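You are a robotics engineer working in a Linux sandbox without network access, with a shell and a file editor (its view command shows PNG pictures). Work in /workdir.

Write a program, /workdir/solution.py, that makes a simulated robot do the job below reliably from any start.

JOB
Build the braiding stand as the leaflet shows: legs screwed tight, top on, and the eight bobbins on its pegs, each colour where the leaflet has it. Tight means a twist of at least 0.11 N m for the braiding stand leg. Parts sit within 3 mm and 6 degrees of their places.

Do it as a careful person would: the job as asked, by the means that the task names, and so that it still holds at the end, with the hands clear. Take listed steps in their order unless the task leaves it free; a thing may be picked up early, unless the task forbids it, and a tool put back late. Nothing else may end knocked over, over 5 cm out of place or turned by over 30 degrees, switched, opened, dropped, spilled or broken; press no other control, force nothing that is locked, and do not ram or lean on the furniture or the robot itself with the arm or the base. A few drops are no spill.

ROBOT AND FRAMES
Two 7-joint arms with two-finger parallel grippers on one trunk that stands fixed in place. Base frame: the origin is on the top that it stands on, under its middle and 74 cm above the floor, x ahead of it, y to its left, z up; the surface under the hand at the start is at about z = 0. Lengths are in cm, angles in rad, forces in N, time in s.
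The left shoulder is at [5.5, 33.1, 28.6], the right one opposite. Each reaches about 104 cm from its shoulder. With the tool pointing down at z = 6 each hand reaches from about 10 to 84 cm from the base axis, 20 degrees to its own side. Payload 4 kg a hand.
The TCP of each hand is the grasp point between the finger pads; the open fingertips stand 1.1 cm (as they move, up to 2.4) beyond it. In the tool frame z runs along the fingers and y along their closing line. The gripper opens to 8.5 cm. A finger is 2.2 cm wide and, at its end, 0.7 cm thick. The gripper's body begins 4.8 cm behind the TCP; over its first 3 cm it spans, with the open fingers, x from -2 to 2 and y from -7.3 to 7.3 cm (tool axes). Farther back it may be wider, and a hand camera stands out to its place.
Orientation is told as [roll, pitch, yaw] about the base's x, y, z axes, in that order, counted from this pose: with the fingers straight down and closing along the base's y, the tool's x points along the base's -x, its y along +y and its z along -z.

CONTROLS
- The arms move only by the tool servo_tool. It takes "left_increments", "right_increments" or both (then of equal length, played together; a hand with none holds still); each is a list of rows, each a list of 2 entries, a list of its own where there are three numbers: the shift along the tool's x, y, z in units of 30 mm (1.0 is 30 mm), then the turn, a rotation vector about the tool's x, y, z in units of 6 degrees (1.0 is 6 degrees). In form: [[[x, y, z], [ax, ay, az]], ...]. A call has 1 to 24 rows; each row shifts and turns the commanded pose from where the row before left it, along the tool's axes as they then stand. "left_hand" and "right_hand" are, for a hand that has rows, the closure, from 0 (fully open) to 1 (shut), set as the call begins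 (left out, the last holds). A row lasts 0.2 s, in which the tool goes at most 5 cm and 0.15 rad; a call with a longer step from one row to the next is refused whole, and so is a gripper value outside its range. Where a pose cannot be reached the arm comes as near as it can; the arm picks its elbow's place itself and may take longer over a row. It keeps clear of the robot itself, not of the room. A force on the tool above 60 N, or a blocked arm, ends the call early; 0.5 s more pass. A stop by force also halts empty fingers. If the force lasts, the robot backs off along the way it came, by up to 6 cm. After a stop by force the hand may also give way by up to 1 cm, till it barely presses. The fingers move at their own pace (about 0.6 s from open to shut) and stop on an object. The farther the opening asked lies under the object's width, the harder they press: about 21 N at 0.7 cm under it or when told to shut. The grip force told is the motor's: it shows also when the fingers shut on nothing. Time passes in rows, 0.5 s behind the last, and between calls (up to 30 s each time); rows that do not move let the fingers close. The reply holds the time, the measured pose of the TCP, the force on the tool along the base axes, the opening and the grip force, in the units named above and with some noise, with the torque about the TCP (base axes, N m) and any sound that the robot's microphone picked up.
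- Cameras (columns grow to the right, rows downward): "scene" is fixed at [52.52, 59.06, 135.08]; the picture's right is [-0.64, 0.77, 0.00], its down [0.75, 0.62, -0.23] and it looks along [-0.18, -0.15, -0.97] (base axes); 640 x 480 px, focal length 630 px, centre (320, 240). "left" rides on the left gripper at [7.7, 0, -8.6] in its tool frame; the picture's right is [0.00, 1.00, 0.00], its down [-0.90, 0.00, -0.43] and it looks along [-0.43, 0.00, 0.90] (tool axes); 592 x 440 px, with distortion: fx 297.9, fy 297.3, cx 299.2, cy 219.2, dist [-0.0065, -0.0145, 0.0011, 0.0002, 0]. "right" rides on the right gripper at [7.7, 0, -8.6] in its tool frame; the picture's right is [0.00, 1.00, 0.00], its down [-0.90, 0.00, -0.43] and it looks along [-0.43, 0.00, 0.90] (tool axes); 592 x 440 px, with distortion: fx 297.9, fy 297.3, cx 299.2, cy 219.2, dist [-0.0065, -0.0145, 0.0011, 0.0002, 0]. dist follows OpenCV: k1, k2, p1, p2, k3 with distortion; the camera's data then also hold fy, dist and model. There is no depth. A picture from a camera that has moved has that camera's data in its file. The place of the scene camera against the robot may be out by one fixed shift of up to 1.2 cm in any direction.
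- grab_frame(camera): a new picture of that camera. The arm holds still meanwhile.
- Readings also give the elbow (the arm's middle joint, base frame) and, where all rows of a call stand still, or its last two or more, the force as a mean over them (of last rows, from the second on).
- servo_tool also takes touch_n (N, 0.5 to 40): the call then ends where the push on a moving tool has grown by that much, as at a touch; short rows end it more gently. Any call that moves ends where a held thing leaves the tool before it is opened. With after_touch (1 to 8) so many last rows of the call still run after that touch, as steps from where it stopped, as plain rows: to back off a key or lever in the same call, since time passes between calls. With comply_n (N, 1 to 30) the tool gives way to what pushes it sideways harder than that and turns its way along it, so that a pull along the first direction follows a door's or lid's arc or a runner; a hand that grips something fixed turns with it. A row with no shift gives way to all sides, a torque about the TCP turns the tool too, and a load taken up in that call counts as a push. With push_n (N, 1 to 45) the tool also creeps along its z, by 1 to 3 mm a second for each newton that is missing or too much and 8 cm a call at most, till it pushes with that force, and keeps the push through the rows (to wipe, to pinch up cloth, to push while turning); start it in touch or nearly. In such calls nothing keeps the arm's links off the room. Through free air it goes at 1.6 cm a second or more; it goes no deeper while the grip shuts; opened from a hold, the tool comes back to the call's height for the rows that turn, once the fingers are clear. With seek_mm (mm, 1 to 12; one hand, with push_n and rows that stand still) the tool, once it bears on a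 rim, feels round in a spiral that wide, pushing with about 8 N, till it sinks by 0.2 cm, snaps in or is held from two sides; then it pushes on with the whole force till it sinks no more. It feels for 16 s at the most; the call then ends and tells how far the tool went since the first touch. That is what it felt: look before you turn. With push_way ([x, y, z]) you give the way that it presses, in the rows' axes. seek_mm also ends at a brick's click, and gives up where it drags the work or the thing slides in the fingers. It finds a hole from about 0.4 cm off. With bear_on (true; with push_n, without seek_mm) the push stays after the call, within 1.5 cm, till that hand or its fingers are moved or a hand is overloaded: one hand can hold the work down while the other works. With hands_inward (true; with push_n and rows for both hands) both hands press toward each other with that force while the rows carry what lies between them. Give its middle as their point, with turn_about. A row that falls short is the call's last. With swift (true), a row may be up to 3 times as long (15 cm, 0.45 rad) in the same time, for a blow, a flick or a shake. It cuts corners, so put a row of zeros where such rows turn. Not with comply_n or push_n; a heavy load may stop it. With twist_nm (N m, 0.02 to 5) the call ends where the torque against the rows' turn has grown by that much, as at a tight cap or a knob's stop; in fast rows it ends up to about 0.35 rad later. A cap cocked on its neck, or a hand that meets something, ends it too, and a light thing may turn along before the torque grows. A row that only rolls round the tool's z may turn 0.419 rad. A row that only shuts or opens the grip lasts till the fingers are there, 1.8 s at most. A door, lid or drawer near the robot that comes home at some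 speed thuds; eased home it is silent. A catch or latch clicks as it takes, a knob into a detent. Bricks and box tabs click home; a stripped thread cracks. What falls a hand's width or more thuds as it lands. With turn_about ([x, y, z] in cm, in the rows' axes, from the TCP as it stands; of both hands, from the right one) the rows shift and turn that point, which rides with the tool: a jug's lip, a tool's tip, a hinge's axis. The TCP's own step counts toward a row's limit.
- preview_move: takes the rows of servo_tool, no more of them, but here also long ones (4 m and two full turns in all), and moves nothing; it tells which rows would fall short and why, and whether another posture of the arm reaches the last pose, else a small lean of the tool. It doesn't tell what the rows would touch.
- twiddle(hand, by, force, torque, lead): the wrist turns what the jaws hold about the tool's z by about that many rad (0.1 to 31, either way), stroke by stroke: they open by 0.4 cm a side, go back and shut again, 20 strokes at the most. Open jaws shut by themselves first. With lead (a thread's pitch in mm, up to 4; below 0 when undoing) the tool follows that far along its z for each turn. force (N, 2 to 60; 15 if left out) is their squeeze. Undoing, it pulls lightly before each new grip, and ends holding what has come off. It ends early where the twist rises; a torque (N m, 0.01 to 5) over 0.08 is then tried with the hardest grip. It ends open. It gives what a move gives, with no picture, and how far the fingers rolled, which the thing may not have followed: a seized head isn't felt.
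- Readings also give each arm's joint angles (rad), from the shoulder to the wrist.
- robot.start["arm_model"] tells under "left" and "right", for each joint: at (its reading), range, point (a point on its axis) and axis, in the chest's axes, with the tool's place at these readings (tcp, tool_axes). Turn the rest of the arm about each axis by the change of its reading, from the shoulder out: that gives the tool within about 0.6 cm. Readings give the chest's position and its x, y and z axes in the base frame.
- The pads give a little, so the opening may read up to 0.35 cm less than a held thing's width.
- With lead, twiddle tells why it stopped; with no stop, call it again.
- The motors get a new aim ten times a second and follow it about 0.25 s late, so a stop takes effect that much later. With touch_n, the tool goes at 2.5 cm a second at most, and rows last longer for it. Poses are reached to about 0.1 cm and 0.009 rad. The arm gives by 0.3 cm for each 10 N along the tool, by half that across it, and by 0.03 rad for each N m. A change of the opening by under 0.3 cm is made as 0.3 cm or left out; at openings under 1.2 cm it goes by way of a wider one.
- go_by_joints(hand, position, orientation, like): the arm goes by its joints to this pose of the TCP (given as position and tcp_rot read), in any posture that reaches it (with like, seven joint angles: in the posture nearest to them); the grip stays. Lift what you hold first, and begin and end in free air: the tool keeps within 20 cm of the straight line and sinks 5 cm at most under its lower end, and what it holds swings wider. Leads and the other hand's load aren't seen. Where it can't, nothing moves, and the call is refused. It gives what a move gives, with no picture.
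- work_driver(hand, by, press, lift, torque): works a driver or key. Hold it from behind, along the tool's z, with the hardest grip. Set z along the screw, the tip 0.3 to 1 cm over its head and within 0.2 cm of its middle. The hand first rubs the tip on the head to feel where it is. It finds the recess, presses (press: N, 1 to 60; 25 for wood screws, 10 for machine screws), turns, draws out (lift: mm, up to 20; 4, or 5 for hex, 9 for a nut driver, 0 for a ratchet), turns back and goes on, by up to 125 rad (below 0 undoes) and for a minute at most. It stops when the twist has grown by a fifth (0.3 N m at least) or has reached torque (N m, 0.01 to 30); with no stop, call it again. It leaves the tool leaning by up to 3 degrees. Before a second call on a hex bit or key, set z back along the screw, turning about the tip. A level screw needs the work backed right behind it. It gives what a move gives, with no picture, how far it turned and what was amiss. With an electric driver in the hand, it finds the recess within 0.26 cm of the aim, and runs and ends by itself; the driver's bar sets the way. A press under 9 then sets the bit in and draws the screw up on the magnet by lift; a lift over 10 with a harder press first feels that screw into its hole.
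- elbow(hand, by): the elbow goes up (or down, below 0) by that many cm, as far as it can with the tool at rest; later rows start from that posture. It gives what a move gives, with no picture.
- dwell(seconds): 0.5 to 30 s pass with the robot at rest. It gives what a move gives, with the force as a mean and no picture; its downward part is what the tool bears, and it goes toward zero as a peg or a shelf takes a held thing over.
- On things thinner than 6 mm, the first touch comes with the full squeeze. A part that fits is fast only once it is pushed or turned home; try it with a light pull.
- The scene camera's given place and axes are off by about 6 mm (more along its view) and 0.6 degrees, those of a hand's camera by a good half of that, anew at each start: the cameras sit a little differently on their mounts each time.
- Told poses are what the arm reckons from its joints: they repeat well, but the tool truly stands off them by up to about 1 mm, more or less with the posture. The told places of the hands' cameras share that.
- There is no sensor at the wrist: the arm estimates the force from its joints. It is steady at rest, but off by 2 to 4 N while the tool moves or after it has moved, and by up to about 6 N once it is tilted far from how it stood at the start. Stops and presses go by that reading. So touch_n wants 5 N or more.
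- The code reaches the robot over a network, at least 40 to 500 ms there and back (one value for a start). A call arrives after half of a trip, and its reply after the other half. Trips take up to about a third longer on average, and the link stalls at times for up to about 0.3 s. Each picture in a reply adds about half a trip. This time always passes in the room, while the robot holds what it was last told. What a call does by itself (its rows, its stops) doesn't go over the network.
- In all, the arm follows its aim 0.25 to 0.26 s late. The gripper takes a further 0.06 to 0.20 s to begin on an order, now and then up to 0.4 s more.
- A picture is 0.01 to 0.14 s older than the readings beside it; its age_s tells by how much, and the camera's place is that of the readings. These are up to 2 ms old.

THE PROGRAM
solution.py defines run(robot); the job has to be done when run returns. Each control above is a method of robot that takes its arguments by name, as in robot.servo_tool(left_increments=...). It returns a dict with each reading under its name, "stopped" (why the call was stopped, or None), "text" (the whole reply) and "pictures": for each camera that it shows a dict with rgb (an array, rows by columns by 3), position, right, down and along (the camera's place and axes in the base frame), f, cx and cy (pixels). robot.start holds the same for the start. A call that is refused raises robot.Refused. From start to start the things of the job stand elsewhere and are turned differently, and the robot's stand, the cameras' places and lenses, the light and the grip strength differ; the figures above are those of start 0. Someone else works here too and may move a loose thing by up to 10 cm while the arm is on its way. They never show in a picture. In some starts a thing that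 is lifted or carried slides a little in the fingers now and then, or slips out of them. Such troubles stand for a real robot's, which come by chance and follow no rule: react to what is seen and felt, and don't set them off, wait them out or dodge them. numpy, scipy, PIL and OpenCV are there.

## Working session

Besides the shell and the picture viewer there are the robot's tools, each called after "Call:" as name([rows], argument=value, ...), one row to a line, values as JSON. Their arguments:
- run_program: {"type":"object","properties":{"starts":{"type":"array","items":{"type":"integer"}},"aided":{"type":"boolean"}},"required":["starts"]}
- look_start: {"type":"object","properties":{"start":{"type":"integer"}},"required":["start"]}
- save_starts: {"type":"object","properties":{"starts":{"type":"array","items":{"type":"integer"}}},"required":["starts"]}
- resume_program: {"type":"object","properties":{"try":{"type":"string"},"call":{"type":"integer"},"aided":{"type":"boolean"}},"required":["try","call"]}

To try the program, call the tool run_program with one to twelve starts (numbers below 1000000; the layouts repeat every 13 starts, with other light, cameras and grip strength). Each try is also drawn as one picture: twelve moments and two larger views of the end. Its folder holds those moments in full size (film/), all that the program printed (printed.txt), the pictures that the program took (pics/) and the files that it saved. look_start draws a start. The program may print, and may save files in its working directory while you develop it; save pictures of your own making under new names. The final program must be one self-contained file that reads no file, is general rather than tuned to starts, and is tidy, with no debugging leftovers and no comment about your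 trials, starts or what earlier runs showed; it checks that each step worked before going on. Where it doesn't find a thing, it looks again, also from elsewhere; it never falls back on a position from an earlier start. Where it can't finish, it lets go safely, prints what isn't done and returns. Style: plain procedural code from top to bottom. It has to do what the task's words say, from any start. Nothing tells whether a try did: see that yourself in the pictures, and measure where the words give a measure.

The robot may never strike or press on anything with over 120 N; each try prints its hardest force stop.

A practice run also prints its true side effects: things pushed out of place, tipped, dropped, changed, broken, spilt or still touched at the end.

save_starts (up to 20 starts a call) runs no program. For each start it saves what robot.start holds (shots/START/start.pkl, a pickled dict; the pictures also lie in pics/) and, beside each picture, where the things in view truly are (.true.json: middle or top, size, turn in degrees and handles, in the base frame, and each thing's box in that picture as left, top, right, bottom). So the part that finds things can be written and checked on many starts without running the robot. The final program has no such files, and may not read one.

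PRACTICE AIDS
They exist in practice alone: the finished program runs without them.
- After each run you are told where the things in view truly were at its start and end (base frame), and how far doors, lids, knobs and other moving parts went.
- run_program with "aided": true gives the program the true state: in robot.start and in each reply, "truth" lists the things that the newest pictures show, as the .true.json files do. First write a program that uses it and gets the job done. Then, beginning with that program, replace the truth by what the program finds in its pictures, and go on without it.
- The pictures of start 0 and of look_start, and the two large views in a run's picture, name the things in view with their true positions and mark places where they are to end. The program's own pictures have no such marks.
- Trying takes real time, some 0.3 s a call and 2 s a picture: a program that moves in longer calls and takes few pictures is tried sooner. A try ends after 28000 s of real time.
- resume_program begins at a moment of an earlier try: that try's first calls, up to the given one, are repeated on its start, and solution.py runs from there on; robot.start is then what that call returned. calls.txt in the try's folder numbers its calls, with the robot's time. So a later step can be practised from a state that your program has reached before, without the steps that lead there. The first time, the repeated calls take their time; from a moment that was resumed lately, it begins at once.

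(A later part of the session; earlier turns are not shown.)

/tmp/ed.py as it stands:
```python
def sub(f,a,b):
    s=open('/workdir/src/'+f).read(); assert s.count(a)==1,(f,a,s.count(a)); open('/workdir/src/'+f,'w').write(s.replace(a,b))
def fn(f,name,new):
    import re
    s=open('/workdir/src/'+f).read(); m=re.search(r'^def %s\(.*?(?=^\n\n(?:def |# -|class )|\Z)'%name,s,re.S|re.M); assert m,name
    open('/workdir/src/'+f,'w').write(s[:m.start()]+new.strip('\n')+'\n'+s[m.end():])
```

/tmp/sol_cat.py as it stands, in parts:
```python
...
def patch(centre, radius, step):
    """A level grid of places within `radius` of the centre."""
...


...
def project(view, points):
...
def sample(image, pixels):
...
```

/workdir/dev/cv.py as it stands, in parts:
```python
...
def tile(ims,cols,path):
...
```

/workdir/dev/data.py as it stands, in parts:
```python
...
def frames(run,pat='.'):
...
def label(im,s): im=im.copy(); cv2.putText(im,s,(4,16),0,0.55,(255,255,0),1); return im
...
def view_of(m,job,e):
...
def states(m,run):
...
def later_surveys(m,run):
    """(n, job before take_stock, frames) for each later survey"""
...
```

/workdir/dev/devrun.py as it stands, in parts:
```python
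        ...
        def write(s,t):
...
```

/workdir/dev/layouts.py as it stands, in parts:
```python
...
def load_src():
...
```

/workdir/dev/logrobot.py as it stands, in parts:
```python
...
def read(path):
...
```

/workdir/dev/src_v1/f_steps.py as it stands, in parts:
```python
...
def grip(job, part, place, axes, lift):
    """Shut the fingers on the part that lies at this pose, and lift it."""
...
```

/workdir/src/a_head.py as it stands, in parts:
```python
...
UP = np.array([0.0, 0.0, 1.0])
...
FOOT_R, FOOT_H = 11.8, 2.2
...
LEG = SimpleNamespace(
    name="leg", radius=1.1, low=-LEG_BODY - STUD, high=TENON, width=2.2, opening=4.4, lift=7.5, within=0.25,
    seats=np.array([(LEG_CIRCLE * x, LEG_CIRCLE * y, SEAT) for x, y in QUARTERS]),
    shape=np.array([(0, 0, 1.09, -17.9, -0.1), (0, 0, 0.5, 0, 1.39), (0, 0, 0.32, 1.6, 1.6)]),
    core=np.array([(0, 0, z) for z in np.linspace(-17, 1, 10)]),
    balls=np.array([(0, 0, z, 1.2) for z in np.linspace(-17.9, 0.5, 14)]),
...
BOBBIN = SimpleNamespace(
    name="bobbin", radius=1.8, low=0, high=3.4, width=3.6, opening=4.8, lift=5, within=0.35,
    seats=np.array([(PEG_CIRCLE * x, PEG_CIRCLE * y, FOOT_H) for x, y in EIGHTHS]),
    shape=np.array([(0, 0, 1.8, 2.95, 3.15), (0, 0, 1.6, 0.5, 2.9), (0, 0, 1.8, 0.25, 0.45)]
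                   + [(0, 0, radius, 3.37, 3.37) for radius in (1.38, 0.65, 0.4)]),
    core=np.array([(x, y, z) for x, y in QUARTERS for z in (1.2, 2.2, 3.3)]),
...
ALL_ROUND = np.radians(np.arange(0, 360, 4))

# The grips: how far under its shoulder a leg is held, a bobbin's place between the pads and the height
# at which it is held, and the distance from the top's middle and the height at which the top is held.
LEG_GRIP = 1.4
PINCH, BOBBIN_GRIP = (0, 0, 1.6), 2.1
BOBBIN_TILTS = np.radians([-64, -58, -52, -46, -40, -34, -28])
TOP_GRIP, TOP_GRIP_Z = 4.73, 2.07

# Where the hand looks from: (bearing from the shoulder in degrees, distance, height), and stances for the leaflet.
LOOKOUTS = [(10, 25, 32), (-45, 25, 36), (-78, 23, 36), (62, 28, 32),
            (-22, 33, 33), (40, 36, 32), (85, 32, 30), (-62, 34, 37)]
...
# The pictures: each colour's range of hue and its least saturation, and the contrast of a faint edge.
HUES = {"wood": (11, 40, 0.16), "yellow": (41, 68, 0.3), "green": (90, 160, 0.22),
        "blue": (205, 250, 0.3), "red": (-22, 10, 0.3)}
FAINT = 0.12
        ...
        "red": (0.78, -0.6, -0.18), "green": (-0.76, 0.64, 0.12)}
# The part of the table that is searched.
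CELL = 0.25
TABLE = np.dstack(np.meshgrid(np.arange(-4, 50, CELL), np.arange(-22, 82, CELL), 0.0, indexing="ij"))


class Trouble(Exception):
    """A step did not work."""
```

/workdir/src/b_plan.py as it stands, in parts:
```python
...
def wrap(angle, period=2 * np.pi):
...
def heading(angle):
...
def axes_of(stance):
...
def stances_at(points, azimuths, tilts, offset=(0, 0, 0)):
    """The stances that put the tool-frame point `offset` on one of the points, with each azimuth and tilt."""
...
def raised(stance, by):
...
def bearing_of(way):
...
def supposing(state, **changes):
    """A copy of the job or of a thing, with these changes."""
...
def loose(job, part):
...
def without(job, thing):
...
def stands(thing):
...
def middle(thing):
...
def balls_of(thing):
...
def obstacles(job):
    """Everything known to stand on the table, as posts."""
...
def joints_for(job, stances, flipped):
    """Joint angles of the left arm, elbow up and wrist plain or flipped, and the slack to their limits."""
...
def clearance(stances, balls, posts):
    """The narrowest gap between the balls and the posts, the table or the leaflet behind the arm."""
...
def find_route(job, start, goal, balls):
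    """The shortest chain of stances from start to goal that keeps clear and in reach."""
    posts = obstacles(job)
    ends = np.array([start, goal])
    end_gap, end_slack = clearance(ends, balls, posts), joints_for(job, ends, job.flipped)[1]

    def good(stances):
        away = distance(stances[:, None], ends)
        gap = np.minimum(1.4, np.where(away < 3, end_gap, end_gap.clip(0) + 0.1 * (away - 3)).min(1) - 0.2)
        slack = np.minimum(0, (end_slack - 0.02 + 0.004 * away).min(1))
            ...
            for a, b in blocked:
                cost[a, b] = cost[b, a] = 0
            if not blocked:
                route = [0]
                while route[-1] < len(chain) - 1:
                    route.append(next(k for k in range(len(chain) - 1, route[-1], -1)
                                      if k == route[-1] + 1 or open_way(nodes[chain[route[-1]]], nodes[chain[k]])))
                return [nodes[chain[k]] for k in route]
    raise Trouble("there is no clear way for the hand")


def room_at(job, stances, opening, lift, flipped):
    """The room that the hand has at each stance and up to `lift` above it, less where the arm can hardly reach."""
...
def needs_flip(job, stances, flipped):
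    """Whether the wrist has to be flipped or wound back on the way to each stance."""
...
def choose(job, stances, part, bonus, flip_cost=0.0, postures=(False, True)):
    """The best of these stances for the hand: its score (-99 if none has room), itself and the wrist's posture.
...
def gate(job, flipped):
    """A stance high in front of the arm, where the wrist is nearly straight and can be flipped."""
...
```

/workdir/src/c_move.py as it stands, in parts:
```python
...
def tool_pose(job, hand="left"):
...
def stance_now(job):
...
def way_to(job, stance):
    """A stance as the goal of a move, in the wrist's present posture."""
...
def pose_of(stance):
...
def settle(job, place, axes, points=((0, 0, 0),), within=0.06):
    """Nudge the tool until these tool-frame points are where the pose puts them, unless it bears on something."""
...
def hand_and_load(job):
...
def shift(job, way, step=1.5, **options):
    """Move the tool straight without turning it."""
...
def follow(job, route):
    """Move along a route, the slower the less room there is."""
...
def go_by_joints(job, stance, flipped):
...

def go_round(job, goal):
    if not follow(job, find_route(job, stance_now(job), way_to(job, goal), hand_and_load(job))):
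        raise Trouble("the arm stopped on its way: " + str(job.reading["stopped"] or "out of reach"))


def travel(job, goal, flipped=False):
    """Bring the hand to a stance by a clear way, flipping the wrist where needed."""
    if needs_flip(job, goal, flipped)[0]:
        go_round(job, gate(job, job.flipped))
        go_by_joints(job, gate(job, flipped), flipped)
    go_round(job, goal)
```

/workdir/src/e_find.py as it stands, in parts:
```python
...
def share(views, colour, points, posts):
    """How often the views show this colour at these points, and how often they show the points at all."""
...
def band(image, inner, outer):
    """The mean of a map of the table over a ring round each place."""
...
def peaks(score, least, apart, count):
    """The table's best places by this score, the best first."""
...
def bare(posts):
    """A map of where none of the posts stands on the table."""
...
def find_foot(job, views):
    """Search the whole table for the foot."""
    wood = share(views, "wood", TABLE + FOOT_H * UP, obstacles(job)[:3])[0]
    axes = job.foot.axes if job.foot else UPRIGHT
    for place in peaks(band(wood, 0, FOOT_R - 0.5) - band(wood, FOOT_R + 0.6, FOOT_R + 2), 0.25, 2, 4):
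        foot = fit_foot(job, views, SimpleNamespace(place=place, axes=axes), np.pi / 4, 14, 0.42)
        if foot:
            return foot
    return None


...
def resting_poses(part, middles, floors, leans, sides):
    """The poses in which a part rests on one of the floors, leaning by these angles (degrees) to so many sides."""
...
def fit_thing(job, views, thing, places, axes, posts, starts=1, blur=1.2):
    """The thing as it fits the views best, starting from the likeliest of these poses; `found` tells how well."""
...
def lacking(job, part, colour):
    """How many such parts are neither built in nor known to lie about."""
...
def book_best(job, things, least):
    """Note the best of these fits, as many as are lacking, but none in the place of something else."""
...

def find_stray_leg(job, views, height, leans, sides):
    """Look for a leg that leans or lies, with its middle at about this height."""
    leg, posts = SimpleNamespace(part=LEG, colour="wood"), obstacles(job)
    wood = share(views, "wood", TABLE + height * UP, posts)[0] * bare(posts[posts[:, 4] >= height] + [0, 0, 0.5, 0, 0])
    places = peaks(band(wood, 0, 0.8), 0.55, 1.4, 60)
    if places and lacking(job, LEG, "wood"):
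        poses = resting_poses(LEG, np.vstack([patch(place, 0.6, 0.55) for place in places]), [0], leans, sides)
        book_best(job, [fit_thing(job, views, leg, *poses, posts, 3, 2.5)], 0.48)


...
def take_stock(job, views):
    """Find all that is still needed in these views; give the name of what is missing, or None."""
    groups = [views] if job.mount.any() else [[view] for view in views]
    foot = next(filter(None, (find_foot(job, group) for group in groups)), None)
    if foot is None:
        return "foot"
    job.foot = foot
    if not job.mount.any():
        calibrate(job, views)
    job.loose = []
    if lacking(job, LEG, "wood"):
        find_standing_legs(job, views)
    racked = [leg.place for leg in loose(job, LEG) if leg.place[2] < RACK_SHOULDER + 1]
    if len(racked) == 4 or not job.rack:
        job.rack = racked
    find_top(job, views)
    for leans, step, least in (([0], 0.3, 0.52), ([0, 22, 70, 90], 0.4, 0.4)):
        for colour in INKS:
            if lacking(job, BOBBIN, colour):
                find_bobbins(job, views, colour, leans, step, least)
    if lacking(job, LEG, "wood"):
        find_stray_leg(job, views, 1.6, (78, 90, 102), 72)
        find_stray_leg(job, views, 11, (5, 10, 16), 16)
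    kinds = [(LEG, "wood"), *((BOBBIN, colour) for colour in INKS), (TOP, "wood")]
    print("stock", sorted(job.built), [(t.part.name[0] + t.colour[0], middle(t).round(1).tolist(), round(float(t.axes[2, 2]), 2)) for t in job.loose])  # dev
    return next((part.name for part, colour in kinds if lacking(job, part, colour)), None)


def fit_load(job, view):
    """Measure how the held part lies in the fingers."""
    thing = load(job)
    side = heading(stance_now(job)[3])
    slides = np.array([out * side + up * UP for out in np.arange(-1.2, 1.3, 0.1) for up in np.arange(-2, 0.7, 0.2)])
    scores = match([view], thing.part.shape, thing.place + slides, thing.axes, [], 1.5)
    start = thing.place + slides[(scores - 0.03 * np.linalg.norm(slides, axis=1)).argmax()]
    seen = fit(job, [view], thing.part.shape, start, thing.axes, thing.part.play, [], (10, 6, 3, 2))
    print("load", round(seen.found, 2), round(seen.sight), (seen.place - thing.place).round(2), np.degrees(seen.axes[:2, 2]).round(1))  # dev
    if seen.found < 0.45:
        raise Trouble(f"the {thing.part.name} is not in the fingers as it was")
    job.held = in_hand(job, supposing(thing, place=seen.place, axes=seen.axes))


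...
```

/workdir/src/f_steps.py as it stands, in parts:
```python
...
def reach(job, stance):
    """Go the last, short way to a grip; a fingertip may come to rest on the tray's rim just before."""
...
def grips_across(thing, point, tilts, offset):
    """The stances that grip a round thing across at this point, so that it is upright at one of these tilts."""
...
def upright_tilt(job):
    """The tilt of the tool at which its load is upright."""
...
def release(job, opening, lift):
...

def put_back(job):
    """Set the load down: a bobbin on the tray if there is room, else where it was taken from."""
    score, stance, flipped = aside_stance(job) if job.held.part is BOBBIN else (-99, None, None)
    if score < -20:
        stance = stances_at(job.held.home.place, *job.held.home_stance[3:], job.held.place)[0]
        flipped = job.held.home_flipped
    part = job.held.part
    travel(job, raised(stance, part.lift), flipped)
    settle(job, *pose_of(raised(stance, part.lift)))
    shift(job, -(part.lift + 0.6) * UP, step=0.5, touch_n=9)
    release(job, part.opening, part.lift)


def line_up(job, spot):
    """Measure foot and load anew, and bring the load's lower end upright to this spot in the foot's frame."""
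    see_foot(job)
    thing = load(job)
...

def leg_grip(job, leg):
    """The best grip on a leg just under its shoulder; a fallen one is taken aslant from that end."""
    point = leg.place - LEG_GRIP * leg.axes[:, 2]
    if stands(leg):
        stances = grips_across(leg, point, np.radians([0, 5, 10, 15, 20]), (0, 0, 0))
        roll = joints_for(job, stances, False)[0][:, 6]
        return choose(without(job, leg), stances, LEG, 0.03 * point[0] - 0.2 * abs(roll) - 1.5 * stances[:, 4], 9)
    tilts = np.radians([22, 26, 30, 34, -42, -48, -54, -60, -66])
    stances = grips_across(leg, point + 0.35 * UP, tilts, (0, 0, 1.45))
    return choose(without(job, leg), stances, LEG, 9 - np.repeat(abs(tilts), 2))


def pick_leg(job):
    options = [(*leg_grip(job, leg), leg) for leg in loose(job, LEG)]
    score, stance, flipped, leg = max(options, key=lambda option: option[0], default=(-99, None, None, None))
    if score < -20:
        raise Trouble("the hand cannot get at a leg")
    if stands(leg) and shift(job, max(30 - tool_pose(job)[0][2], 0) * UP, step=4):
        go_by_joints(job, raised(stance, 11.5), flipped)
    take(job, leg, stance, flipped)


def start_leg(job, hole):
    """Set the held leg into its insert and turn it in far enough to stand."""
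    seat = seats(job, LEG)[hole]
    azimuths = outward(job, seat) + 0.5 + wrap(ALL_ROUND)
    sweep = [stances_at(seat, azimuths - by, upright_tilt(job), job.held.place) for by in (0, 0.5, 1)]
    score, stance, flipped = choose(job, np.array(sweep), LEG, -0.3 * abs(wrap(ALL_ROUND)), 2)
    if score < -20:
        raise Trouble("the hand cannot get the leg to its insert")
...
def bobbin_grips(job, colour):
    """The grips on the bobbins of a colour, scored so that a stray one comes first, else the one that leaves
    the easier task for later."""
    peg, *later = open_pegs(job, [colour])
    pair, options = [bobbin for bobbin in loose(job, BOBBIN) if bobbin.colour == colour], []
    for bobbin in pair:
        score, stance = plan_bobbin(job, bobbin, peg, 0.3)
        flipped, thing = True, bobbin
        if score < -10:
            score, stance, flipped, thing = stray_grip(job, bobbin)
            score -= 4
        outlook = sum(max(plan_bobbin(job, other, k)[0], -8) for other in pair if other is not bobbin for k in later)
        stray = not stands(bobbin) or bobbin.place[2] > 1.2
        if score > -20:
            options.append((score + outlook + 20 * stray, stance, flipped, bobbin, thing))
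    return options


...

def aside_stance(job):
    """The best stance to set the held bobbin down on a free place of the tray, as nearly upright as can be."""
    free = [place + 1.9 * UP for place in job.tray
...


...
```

View /workdir/v/a.png

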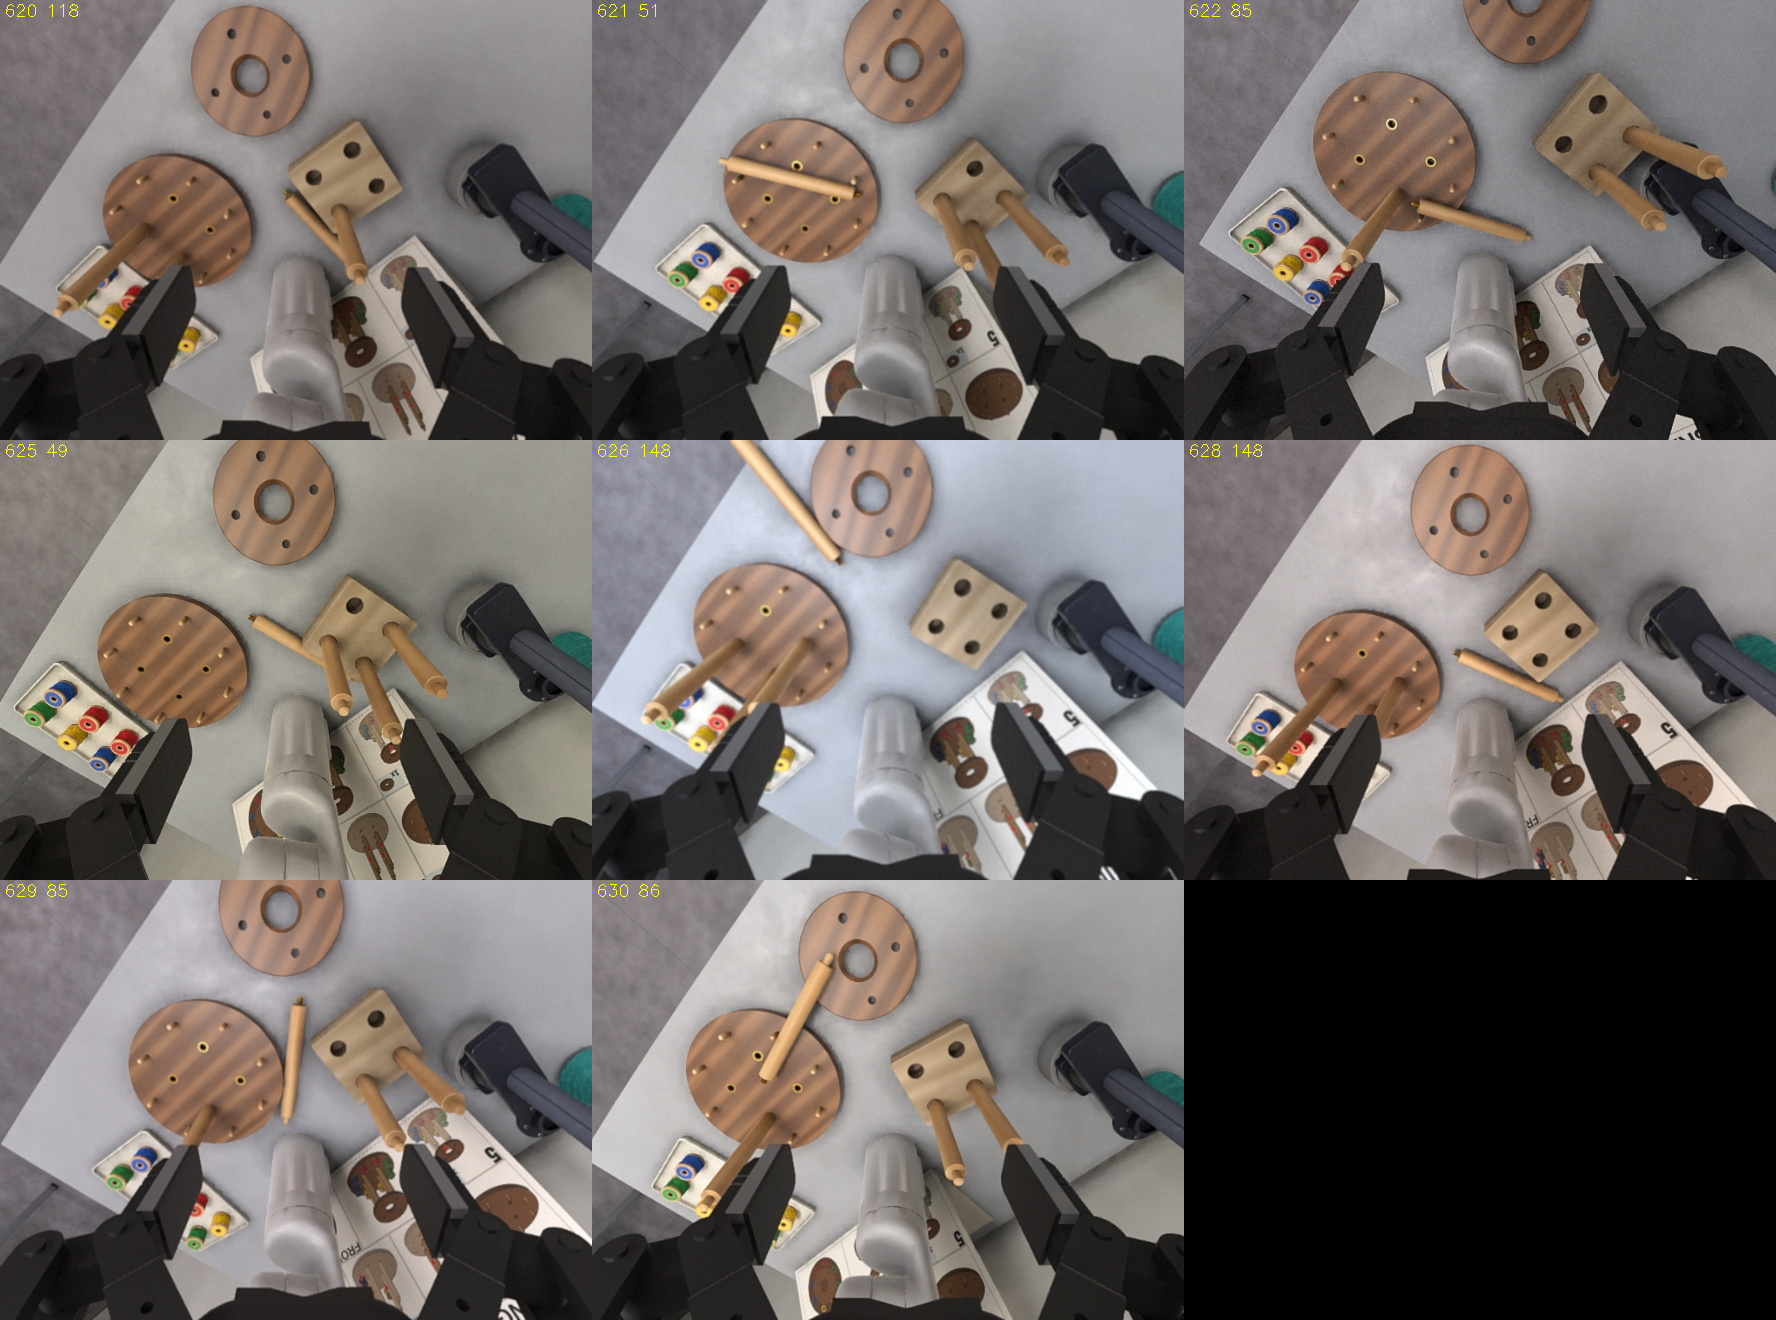

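```bash
cd /workdir; export OMP_NUM_THREADS=1; cat > dev/t_x.py <<'E'
from data import *
m=load_src()
ims=[]
for run in ('022_start621','022_start630','022_start625','022_start620'):
    job=states(m,run)[('mount_leg',1)][1]
    fr=list(frames(run,'^survey$'))
    for e in fr[4:7]:
        v=view_of(m,job,e)
        pale=v.colours['wood']*(v.value>1.15*cv2.morphologyEx(v.value,cv2.MORPH_OPEN,np.ones((25,25))))
        im=v.picture['rgb'].copy(); im[pale>0]=(255,0,255)
        ims.append(label(im,'%s %d'%(run,e['n'])))
tile(ims,3,'v/a.png')
E
python dev/t_x.py
```

```text
(no output)
```

View /workdir/v/a.png

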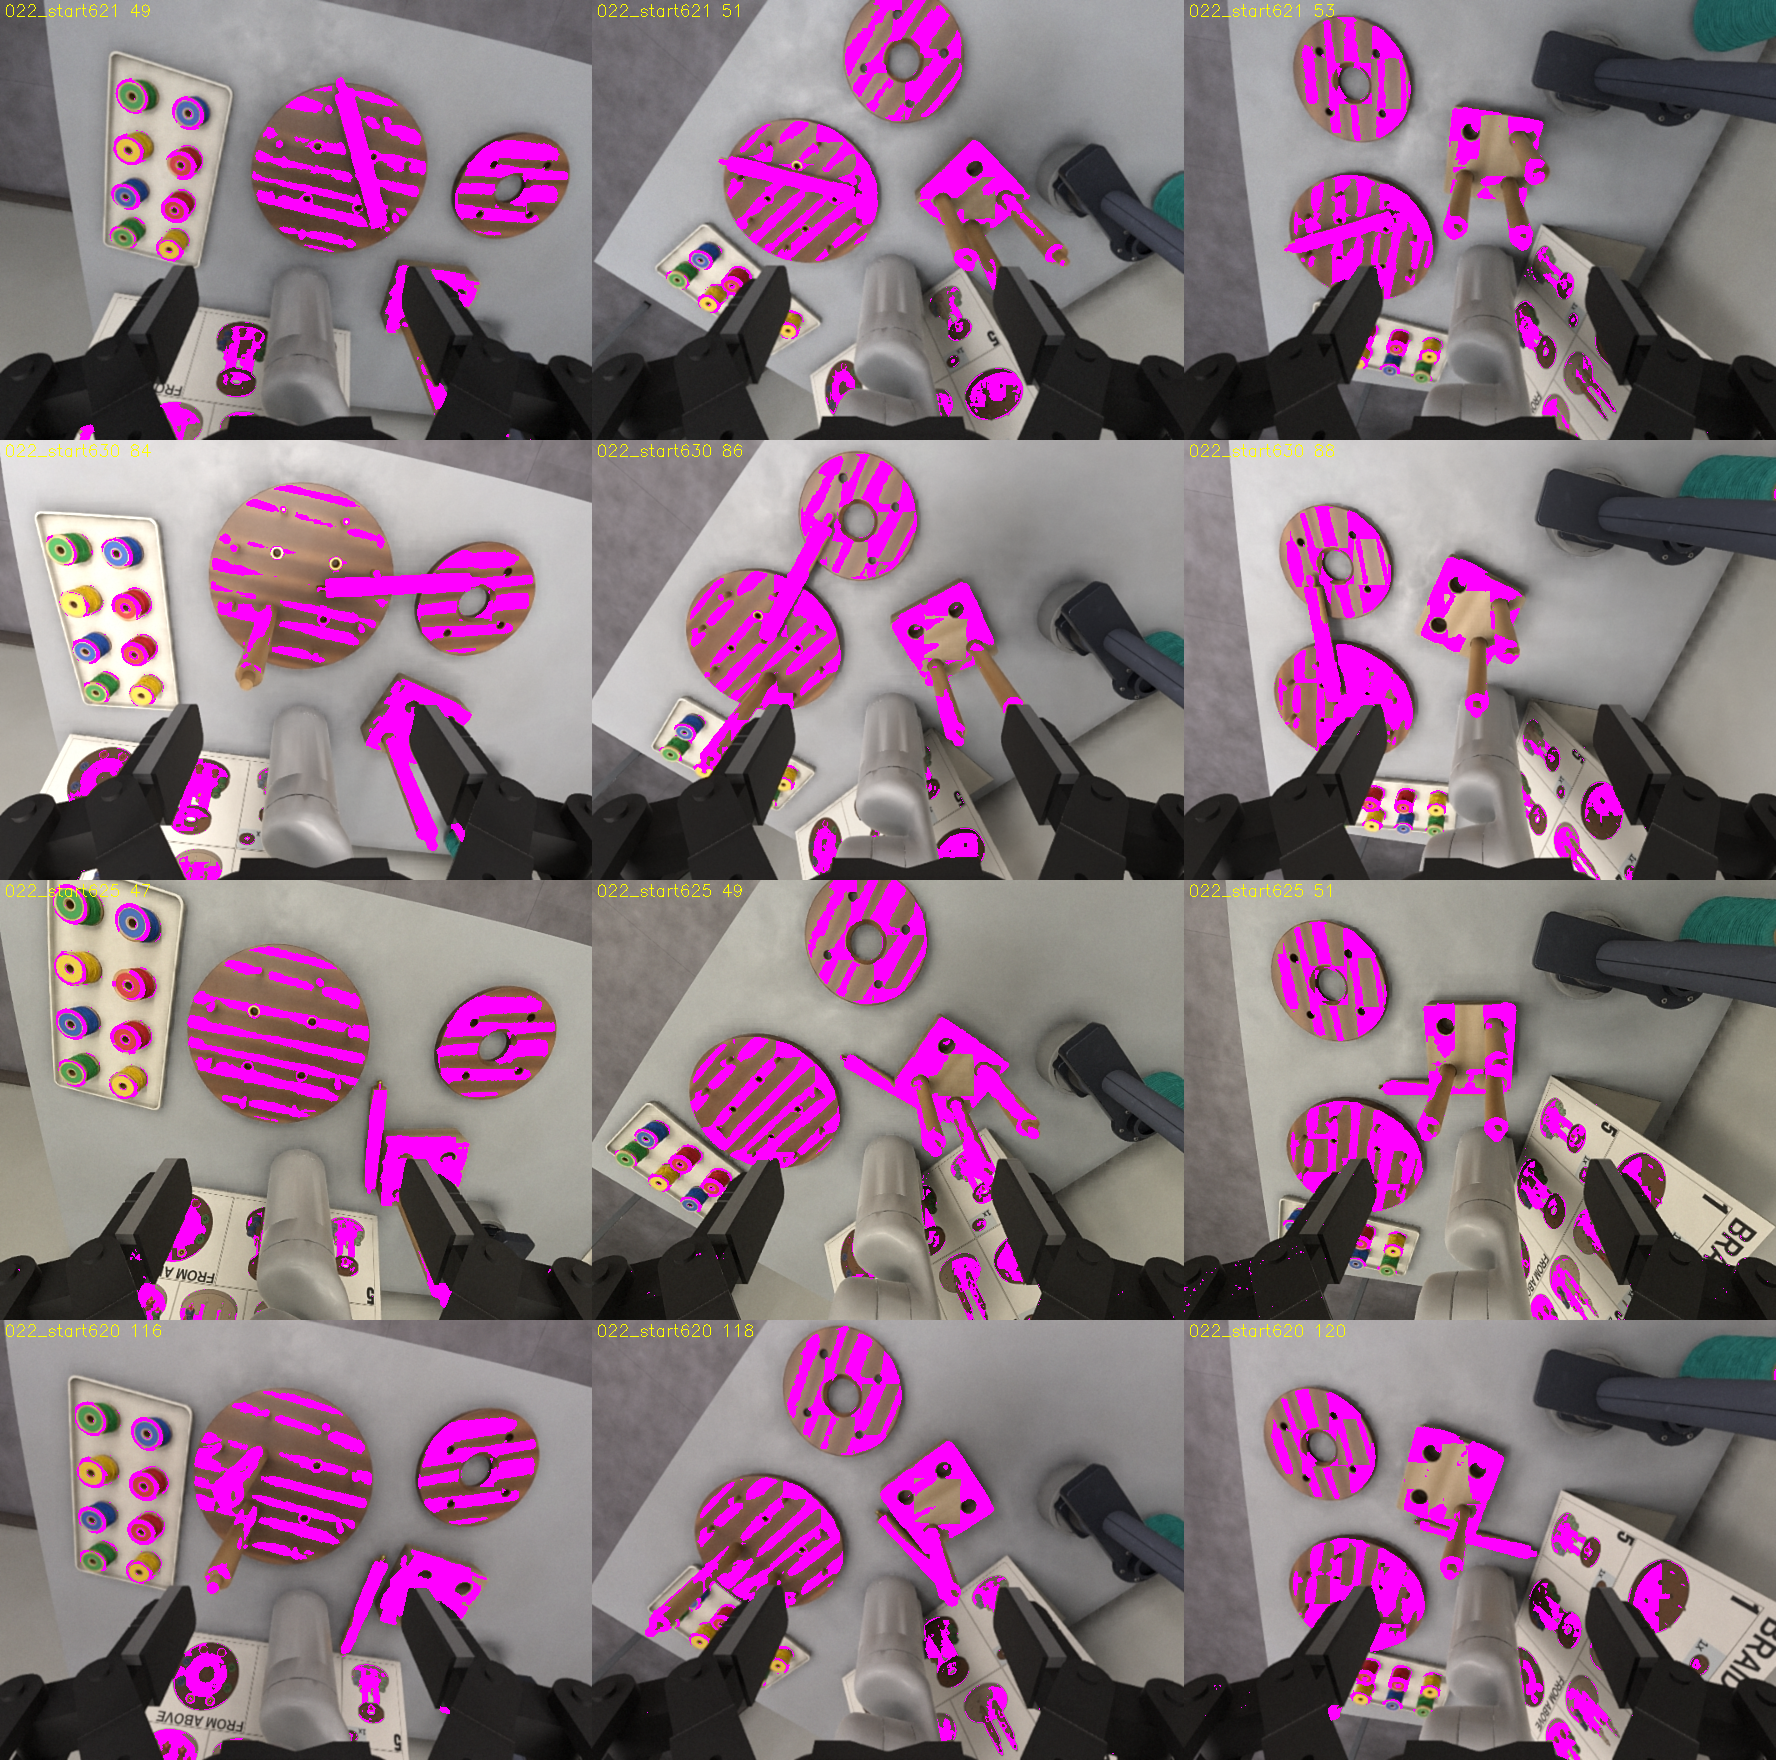

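```bash
cd /workdir; export OMP_NUM_THREADS=1; cat > dev/t_x.py <<'E'
from data import *
m=load_src()
for s in (620,621,622,625,626,628,629,630):
    run='022_start%d'%s
    job=states(m,run)[('mount_leg',1)][1]
    fr=list(frames(run,'^survey$'))
    seen=0
    for e in fr[4:]:
        tr=[t for t in e['reply']['truth'] if t['name'].endswith('leg') and 60<t['tilt']<120]
        if not tr or seen>2: continue
        seen+=1
        v=view_of(m,job,e)
        rgb=np.exp((v.tone+ (1.3/0.7)*v.tone.mean(2,keepdims=True))/2)-0.15
        hsv=cv2.cvtColor(rgb.astype(np.float32),cv2.COLOR_RGB2HSV)
        f=m.sample(hsv,m.project(v,m.patch(job.foot.place+m.FOOT_H*m.UP,11,0.5))); f=f[(f[:,1]>0.16)&(f[:,0]<45)]
        l=m.sample(hsv,m.project(v,np.array([tr[0]['centre']])))[0]
        print(s,e['n'],'leg',l.round(2),'foot hue',np.percentile(f[:,0],[10,50,90]).round(1),'val',np.percentile(f[:,2],[10,50,90]).round(2))
E
python dev/t_x.py
```

```text
620 116 leg [32.93  0.46  1.03] foot hue [22.8 24.4 30.4] val [0.55 0.7  0.88]
620 118 leg [33.09  0.44  1.18] foot hue [23.  24.3 27.7] val [0.66 0.81 0.96]
620 120 leg [33.    0.43  1.14] foot hue [23.  24.4 26.3] val [0.61 0.8  0.95]
621 49 leg [33.34  0.42  1.17] foot hue [23.1 24.6 32.4] val [0.54 0.67 0.92]
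621 51 leg [33.62  0.39  1.48] foot hue [22.8 24.3 32.1] val [0.79 0.92 1.14]
621 53 leg [33.25  0.4   1.54] foot hue [22.8 24.4 32.1] val [0.75 0.91 1.15]
622 83 leg [33.15  0.5   1.04] foot hue [23.6 25.2 30.4] val [0.63 0.78 0.92]
622 85 leg [33.37  0.45  1.31] foot hue [22.9 25.  29.4] val [0.77 0.95 1.11]
622 87 leg [33.32  0.43  1.36] foot hue [23.2 25.1 29.9] val [0.77 0.93 1.1 ]
625 47 leg [33.41  0.44  1.08] foot hue [23.3 24.9 26.3] val [0.6  0.75 0.88]
625 49 leg [32.79  0.38  1.18] foot hue [23.6 25.1 26.9] val [0.78 0.88 1.02]
625 51 leg [30.52  0.54  0.72] foot hue [23.7 25.2 27.3] val [0.76 0.86 1.01]
626 146 leg [32.93  0.39  1.24] foot hue [22.6 24.4 30.8] val [0.57 0.75 0.91]
626 148 leg [34.32  0.37  1.4 ] foot hue [23.  24.8 30.1] val [0.72 0.88 1.03]
626 150 leg [33.58  0.4   1.28] foot hue [23.1 24.9 28.4] val [0.61 0.8  0.95]
628 146 leg [33.78  0.45  1.06] foot hue [22.6 24.3 29.8] val [0.51 0.67 0.86]
628 148 leg [31.87  0.47  1.05] foot hue [22.9 24.5 28.4] val [0.64 0.8  0.96]
628 150 leg [30.97  0.44  1.04] foot hue [23.  24.6 28.2] val [0.53 0.75 0.9 ]
629 83 leg [32.53  0.4   1.07] foot hue [22.7 24.1 28.4] val [0.57 0.71 0.85]
629 85 leg [32.67  0.41  1.34] foot hue [22.8 24.3 26.9] val [0.74 0.88 1.02]
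629 87 leg [31.7   0.43  1.2 ] foot hue [22.7 24.2 26.2] val [0.71 0.85 0.99]
630 84 leg [32.62  0.43  1.15] foot hue [23.2 24.5 30.4] val [0.54 0.75 0.95]
630 86 leg [32.53  0.42  1.4 ] foot hue [23.2 24.9 29.6] val [0.78 0.94 1.11]
630 88 leg [31.98  0.46  1.25] foot hue [23.3 25.  31.1] val [0.67 0.88 1.04]
```

```bash
cd /workdir; export OMP_NUM_THREADS=1; cp -r src dev/src_v2b; cat > dev/x4.py <<'E'
from ed import *
sub('a_head.py','''HUES = {"wood": (11, 40, 0.16), "yellow": (41, 68, 0.3), "green": (90, 160, 0.22),
        "blue": (205, 250, 0.3), "red": (-22, 10, 0.3)}''','''HUES = {"wood": (11, 40, 0.16), "pale wood": (28, 40, 0.16), "yellow": (41, 68, 0.3),
        "green": (90, 160, 0.22), "blue": (205, 250, 0.3), "red": (-22, 10, 0.3)}''')
sub('a_head.py','''# The part of the table that is searched.
''','''# The part of the table that is searched, and the part of it where a fallen leg may be laid for a new grip.
''')
sub('a_head.py','''0.0, indexing="ij"))
''','''0.0, indexing="ij"))
SPARE = TABLE[80:140:12, 32:200:14].reshape(-1, 3)
''')
sub('b_plan.py','''    """The shortest chain of stances from start to goal that keeps clear and in reach."""''','''    """The shortest chain of stances from start to goal that keeps clear and in reach, or None."""''')
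sub('b_plan.py','''    raise Trouble("there is no clear way for the hand")
''','''    return None
''')
fn('c_move.py','go_round','''
def go_round(job, goal):
    """Go to a stance by a clear way; tell whether there is one."""
    route = find_route(job, stance_now(job), way_to(job, goal), hand_and_load(job))
    if route and not follow(job, route):
        raise Trouble("the arm stopped on its way: " + str(job.reading["stopped"] or "out of reach"))
    return bool(route)


def pass_gate(job, flipped):
    """Bring the arm into a plain posture at the gate."""
    if not go_round(job, gate(job, job.flipped)):
        raise Trouble("the hand finds no way out")
    go_by_joints(job, gate(job, flipped), flipped)
''')
fn('c_move.py','travel','''
def travel(job, goal, flipped=False):
    """Bring the hand to a stance, by way of the gate if the wrist has to be flipped or there is no other way."""
    if needs_flip(job, goal, flipped)[0] or not go_round(job, goal):
        pass_gate(job, flipped)
        if not go_round(job, goal):
            raise Trouble("there is no clear way for the hand")
''')
sub('f_steps.py','''        go_round(job, gate(job, job.flipped))
        go_by_joints(job, gate(job, job.flipped), job.flipped)
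''','''        pass_gate(job, job.flipped)
''')
fn('e_find.py','find_stray_leg','''
def find_stray_leg(job, views, floor, leans, sides):
    """Look for a leg that rests on this floor and leans by about these angles."""
    leg, posts = SimpleNamespace(part=LEG, colour="pale wood"), obstacles(job)
    height = floor + 1.2 + 10 * np.cos(np.radians(np.mean(leans)))
    wood = share(views, leg.colour, TABLE + height * UP, posts)[0] * bare(posts[posts[:, 4] > height + 0.5])
    places = peaks(band(wood, 0, 0.8), 0.55, 1.4, 60)
    if places:
        poses = resting_poses(LEG, np.vstack([patch(place, 0.6, 0.55) for place in places]), [floor], leans, sides)
        book_best(job, [supposing(fit_thing(job, views, leg, *poses, posts, 3, 2.5), colour="wood")], 0.48)
''')
sub('e_find.py','''    if lacking(job, LEG, "wood"):
        find_stray_leg(job, views, 1.6, (78, 90, 102), 72)
        find_stray_leg(job, views, 11, (5, 10, 16), 16)
''','''    for floor, leans, sides in ((0, (78, 84, 90), 72), (FOOT_H, (84, 90), 72), (0, (5, 10, 16), 16)):
        if lacking(job, LEG, "wood"):
            find_stray_leg(job, views, floor, leans, sides)
''')
sub('e_find.py','''    if seen.found < 0.45:
        raise Trouble(f"the {thing.part.name} is not in''','''    if seen.found < (0.33 if thing.part is LEG else 0.45):
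        raise Trouble(f"the {thing.part.name} is not in''')
fn('f_steps.py','put_back','''
def put_back(job):
    """Set the load down: a bobbin on the tray and a leg flat on the table if that can be, else where it came from."""
    part = job.held.part
    score, stance, flipped = tray_stance(job) if part is BOBBIN else spare_stance(job) if part is LEG else NO_CHOICE
    if score < HOPELESS:
        stance = stances_at(job.held.home.place, *job.held.home_stance[3:], job.held.place)[0]
        flipped = job.held.home_flipped
    travel(job, raised(stance, part.lift), flipped)
    for miss in range(7):
        settle(job, *pose_of(raised(stance + [*(0.2 * bool(miss) * heading(miss)), 0, 0], part.lift)), within=0.1)
        shift(job, -(part.lift + 0.6) * UP, step=0.5, touch_n=9)
        if tool_pose(job)[0][2] < stance[2] + 1.6:
            break
    release(job, part.opening, part.lift)
''')
sub('f_steps.py','def aside_stance','def tray_stance')
fn('f_steps.py','leg_grip','''
def leg_grip(job, leg):
    """The best grip on a leg just under its shoulder; a fallen one is taken aslant from that end, else anywhere."""
    rest, axis = without(job, leg), leg.axes[:, 2]
    neck = leg.place - LEG_GRIP * axis
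    if stands(leg):
        stances = grips_across(leg, neck, np.radians([0, 5, 10, 15, 20]), (0, 0, 0))
        roll = joints_for(job, stances, False)[0][:, 6]
        return choose(rest, stances, LEG, 0.03 * neck[0] - 0.2 * abs(roll) - 1.5 * stances[:, 4], 9)
    tilts = np.radians([-42, -48, -54, -60])
    aslant = grips_across(leg, neck + 0.35 * UP, tilts, LEG_PINCH)
    points = middle(leg) + np.arange(-7.5, 7.6, 1.5)[:, None] * axis + 0.35 * UP
    anywhere = stances_at(points, bearing_of(axis) + np.array([0, np.pi]), np.arange(-1.2, 0.9, 0.15), LEG_PINCH)
    lever = np.linalg.norm(anywhere[:, :3] - middle(leg), axis=1)
    bonus = np.concatenate([9 - np.repeat(abs(tilts), 2), 5 - 0.06 * lever - 0.3 * abs(anywhere[:, 4])])
    return choose(rest, np.vstack([aslant, anywhere]), LEG, bonus, 0.3)


def spare_stance(job):
    """The best stance to lay the held leg on a free part of the table, such that it can be taken by its end."""
    leg = job.held
    stances = stances_at(SPARE + LEG.radius * UP, ALL_ROUND[::5], wrap(upright_tilt(job) + np.pi / 2, np.pi), middle(leg))
    ways = axes_of(stances) @ leg.axes[:, 2]
    ends = stances[:, :3] + axes_of(stances) @ leg.place
    grips = np.vstack([stances_at(end + 0.5 * UP, bearing_of(way), 0.75, LEG_PINCH) for end, way in zip(ends, ways)])
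    room = np.minimum(room_at(job, grips, LEG.opening, LEG.lift, False) + 0.5,
                      clearance(raised(stances, 1.5), balls_of(leg), obstacles(job)))
    return choose(job, stances, LEG, room + 0.5 * ways[:, 0] - 50 * ((room < 0.6) | (ways[:, 0] < -0.2)), 1)
''')
sub('f_steps.py','''    if score < -20:
        raise Trouble("the hand cannot get the leg to its insert")
''','''    if score < -20 or np.linalg.norm(job.held.place) > 4 or not -1.15 < upright_tilt(job) < 0.6:
        put_back(job)
        raise Trouble("the leg needs another grip")
''')
sub('a_head.py','''# The grips: how far under its shoulder a leg is held, a bobbin's place between the pads and the height
# at which it is held, and the distance from the top's middle and the height at which the top is held.
LEG_GRIP = 1.4
''','''# The grips: how far under its shoulder a leg is held and a fallen one's place between the pads; a bobbin's place
# between the pads and the height at which it is held; how far from its middle and how high the top is held.
LEG_GRIP, LEG_PINCH = 1.4, (0, 0, 1.45)
''')
sub('a_head.py','''TOP_GRIP, TOP_GRIP_Z = 4.73, 2.07
''','''TOP_GRIP, TOP_GRIP_Z = 4.73, 2.07
# A choice is a score, a stance and whether the wrist is flipped. One that scores under HOPELESS cannot be used.
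HOPELESS, NO_CHOICE = -20, (-99, None, None)
''')
s=open('/workdir/src/f_steps.py').read()
s=s.replace('score < -20','score < HOPELESS').replace('score > -20','score > HOPELESS').replace('default=(-99, None, None, None)','default=(*NO_CHOICE, None)')
open('/workdir/src/f_steps.py','w').write(s)
E
cd dev; python x4.py; cd ..; python dev/build.py dev
cat > dev/t_legfind.py <<'E'
from data import *
import io,contextlib,time
m=load_src()
for s in (620,621,622,625,626,628,629,630):
    run='022_start%d'%s; k=0
    for n,job,fr in later_surveys(m,run):
        tr={t['centre'][0]:t for e in fr for t in e['reply']['truth'] if t['name'].endswith('leg') and 5<t['tilt']<175}
        if not tr or len(fr)!=4 or k>=2: continue
        k+=1
        V=[view_of(m,job,e) for e in fr]; t0=time.time()
        with contextlib.redirect_stdout(io.StringIO()): miss=m.take_stock(job,V)
        t=list(tr.values())[0]; c=np.array(t['centre'])
        b=min(m.loose(job,m.LEG),key=lambda b:np.linalg.norm(m.middle(b)-c),default=None)
        print(s,n,miss,c,t['tilt'],t['yaw'],b and ((m.middle(b)-c).round(2),b.axes[:,2].round(2),round(b.found,2)),'%.0fs'%(time.time()-t0),flush=True)
E
python dev/t_legfind.py
```

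```text
1482 lines
unused: ['_run']
twice: set()
620 124 None [ 9.2 23.4  1.1] 90 -94.0 (array([ 0.27, -0.03,  0.06]), array([-1.  ,  0.07, -0.  ]), np.float64(0.78)) 4s
620 170 None [ 9.2 23.4  1.1] 90 -94.0 (array([ 0.23, -0.03,  0.07]), array([-1.  ,  0.07, -0.  ]), np.float64(0.81)) 5s
621 57 None [30.  29.4  3.3] 90 120.0 (array([-0.03,  0.04,  0.15]), array([ 0.87,  0.5 , -0.02]), np.float64(0.71)) 6s
621 61 None [30.  29.4  3.3] 90 120.0 (array([-17.66, -13.37,   7.86]), array([-0.,  0.,  1.]), np.float64(0.76)) 6s
622 91 None [15.3 25.6  2.6] 100 109.0 (array([-0.05, -0.03,  0.01]), array([-0.91, -0.37, -0.19]), np.float64(0.89)) 8s
622 162 None [15.3 25.6  2.6] 100 109.0 (array([0.02, 0.01, 0.01]), array([-0.91, -0.37, -0.18]), np.float64(0.9)) 5s
625 55 None [14.7 22.4  1.1] 90 102.0 (array([ 0.13, -0.01, -0.02]), array([-0.98, -0.21,  0.  ]), np.float64(0.89)) 6s
625 156 None [14.7 22.4  1.1] 90 102.0 (array([ 0.13,  0.02, -0.04]), array([-0.98, -0.21,  0.  ]), np.float64(0.89)) 4s
626 154 None [39.7 17.5  1.1] 90 -98.0 (array([-0.02,  0.  ,  0.1 ]), array([ 0.99, -0.13,  0.01]), np.float64(0.82)) 5s
628 154 None [ 9.2 23.3  1.1] 90 108.0 (array([-0.01,  0.03,  0.06]), array([-0.95, -0.32,  0.01]), np.float64(0.87)) 5s
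628 166 None [ 9.2 23.3  1.1] 90 108.0 (array([-0.  ,  0.04,  0.04]), array([-0.95, -0.32,  0.  ]), np.float64(0.86)) 5s
629 91 None [19.  21.3  1.1] 90 38.0 (array([-0.01, -0.04, -0.  ]), array([-0.62,  0.79, -0.  ]), np.float64(0.84)) 6s
629 167 None [19.  21.3  1.1] 90 38.0 (array([ 0.  , -0.04, -0.01]), array([-0.62,  0.79, -0.  ]), np.float64(0.84)) 5s
630 91 None [32.6 25.3  3.3] 94 4.0 (array([ 0.06, -0.  ,  0.07]), array([ 0.21, -0.98, -0.07]), np.float64(0.79)) 6s
630 116 None [32.1 24.2  3.2] 93 -158.0 (array([ 0.01, -0.01,  0.01]), array([ 0.3 , -0.95, -0.05]), np.float64(0.79)) 5s
```

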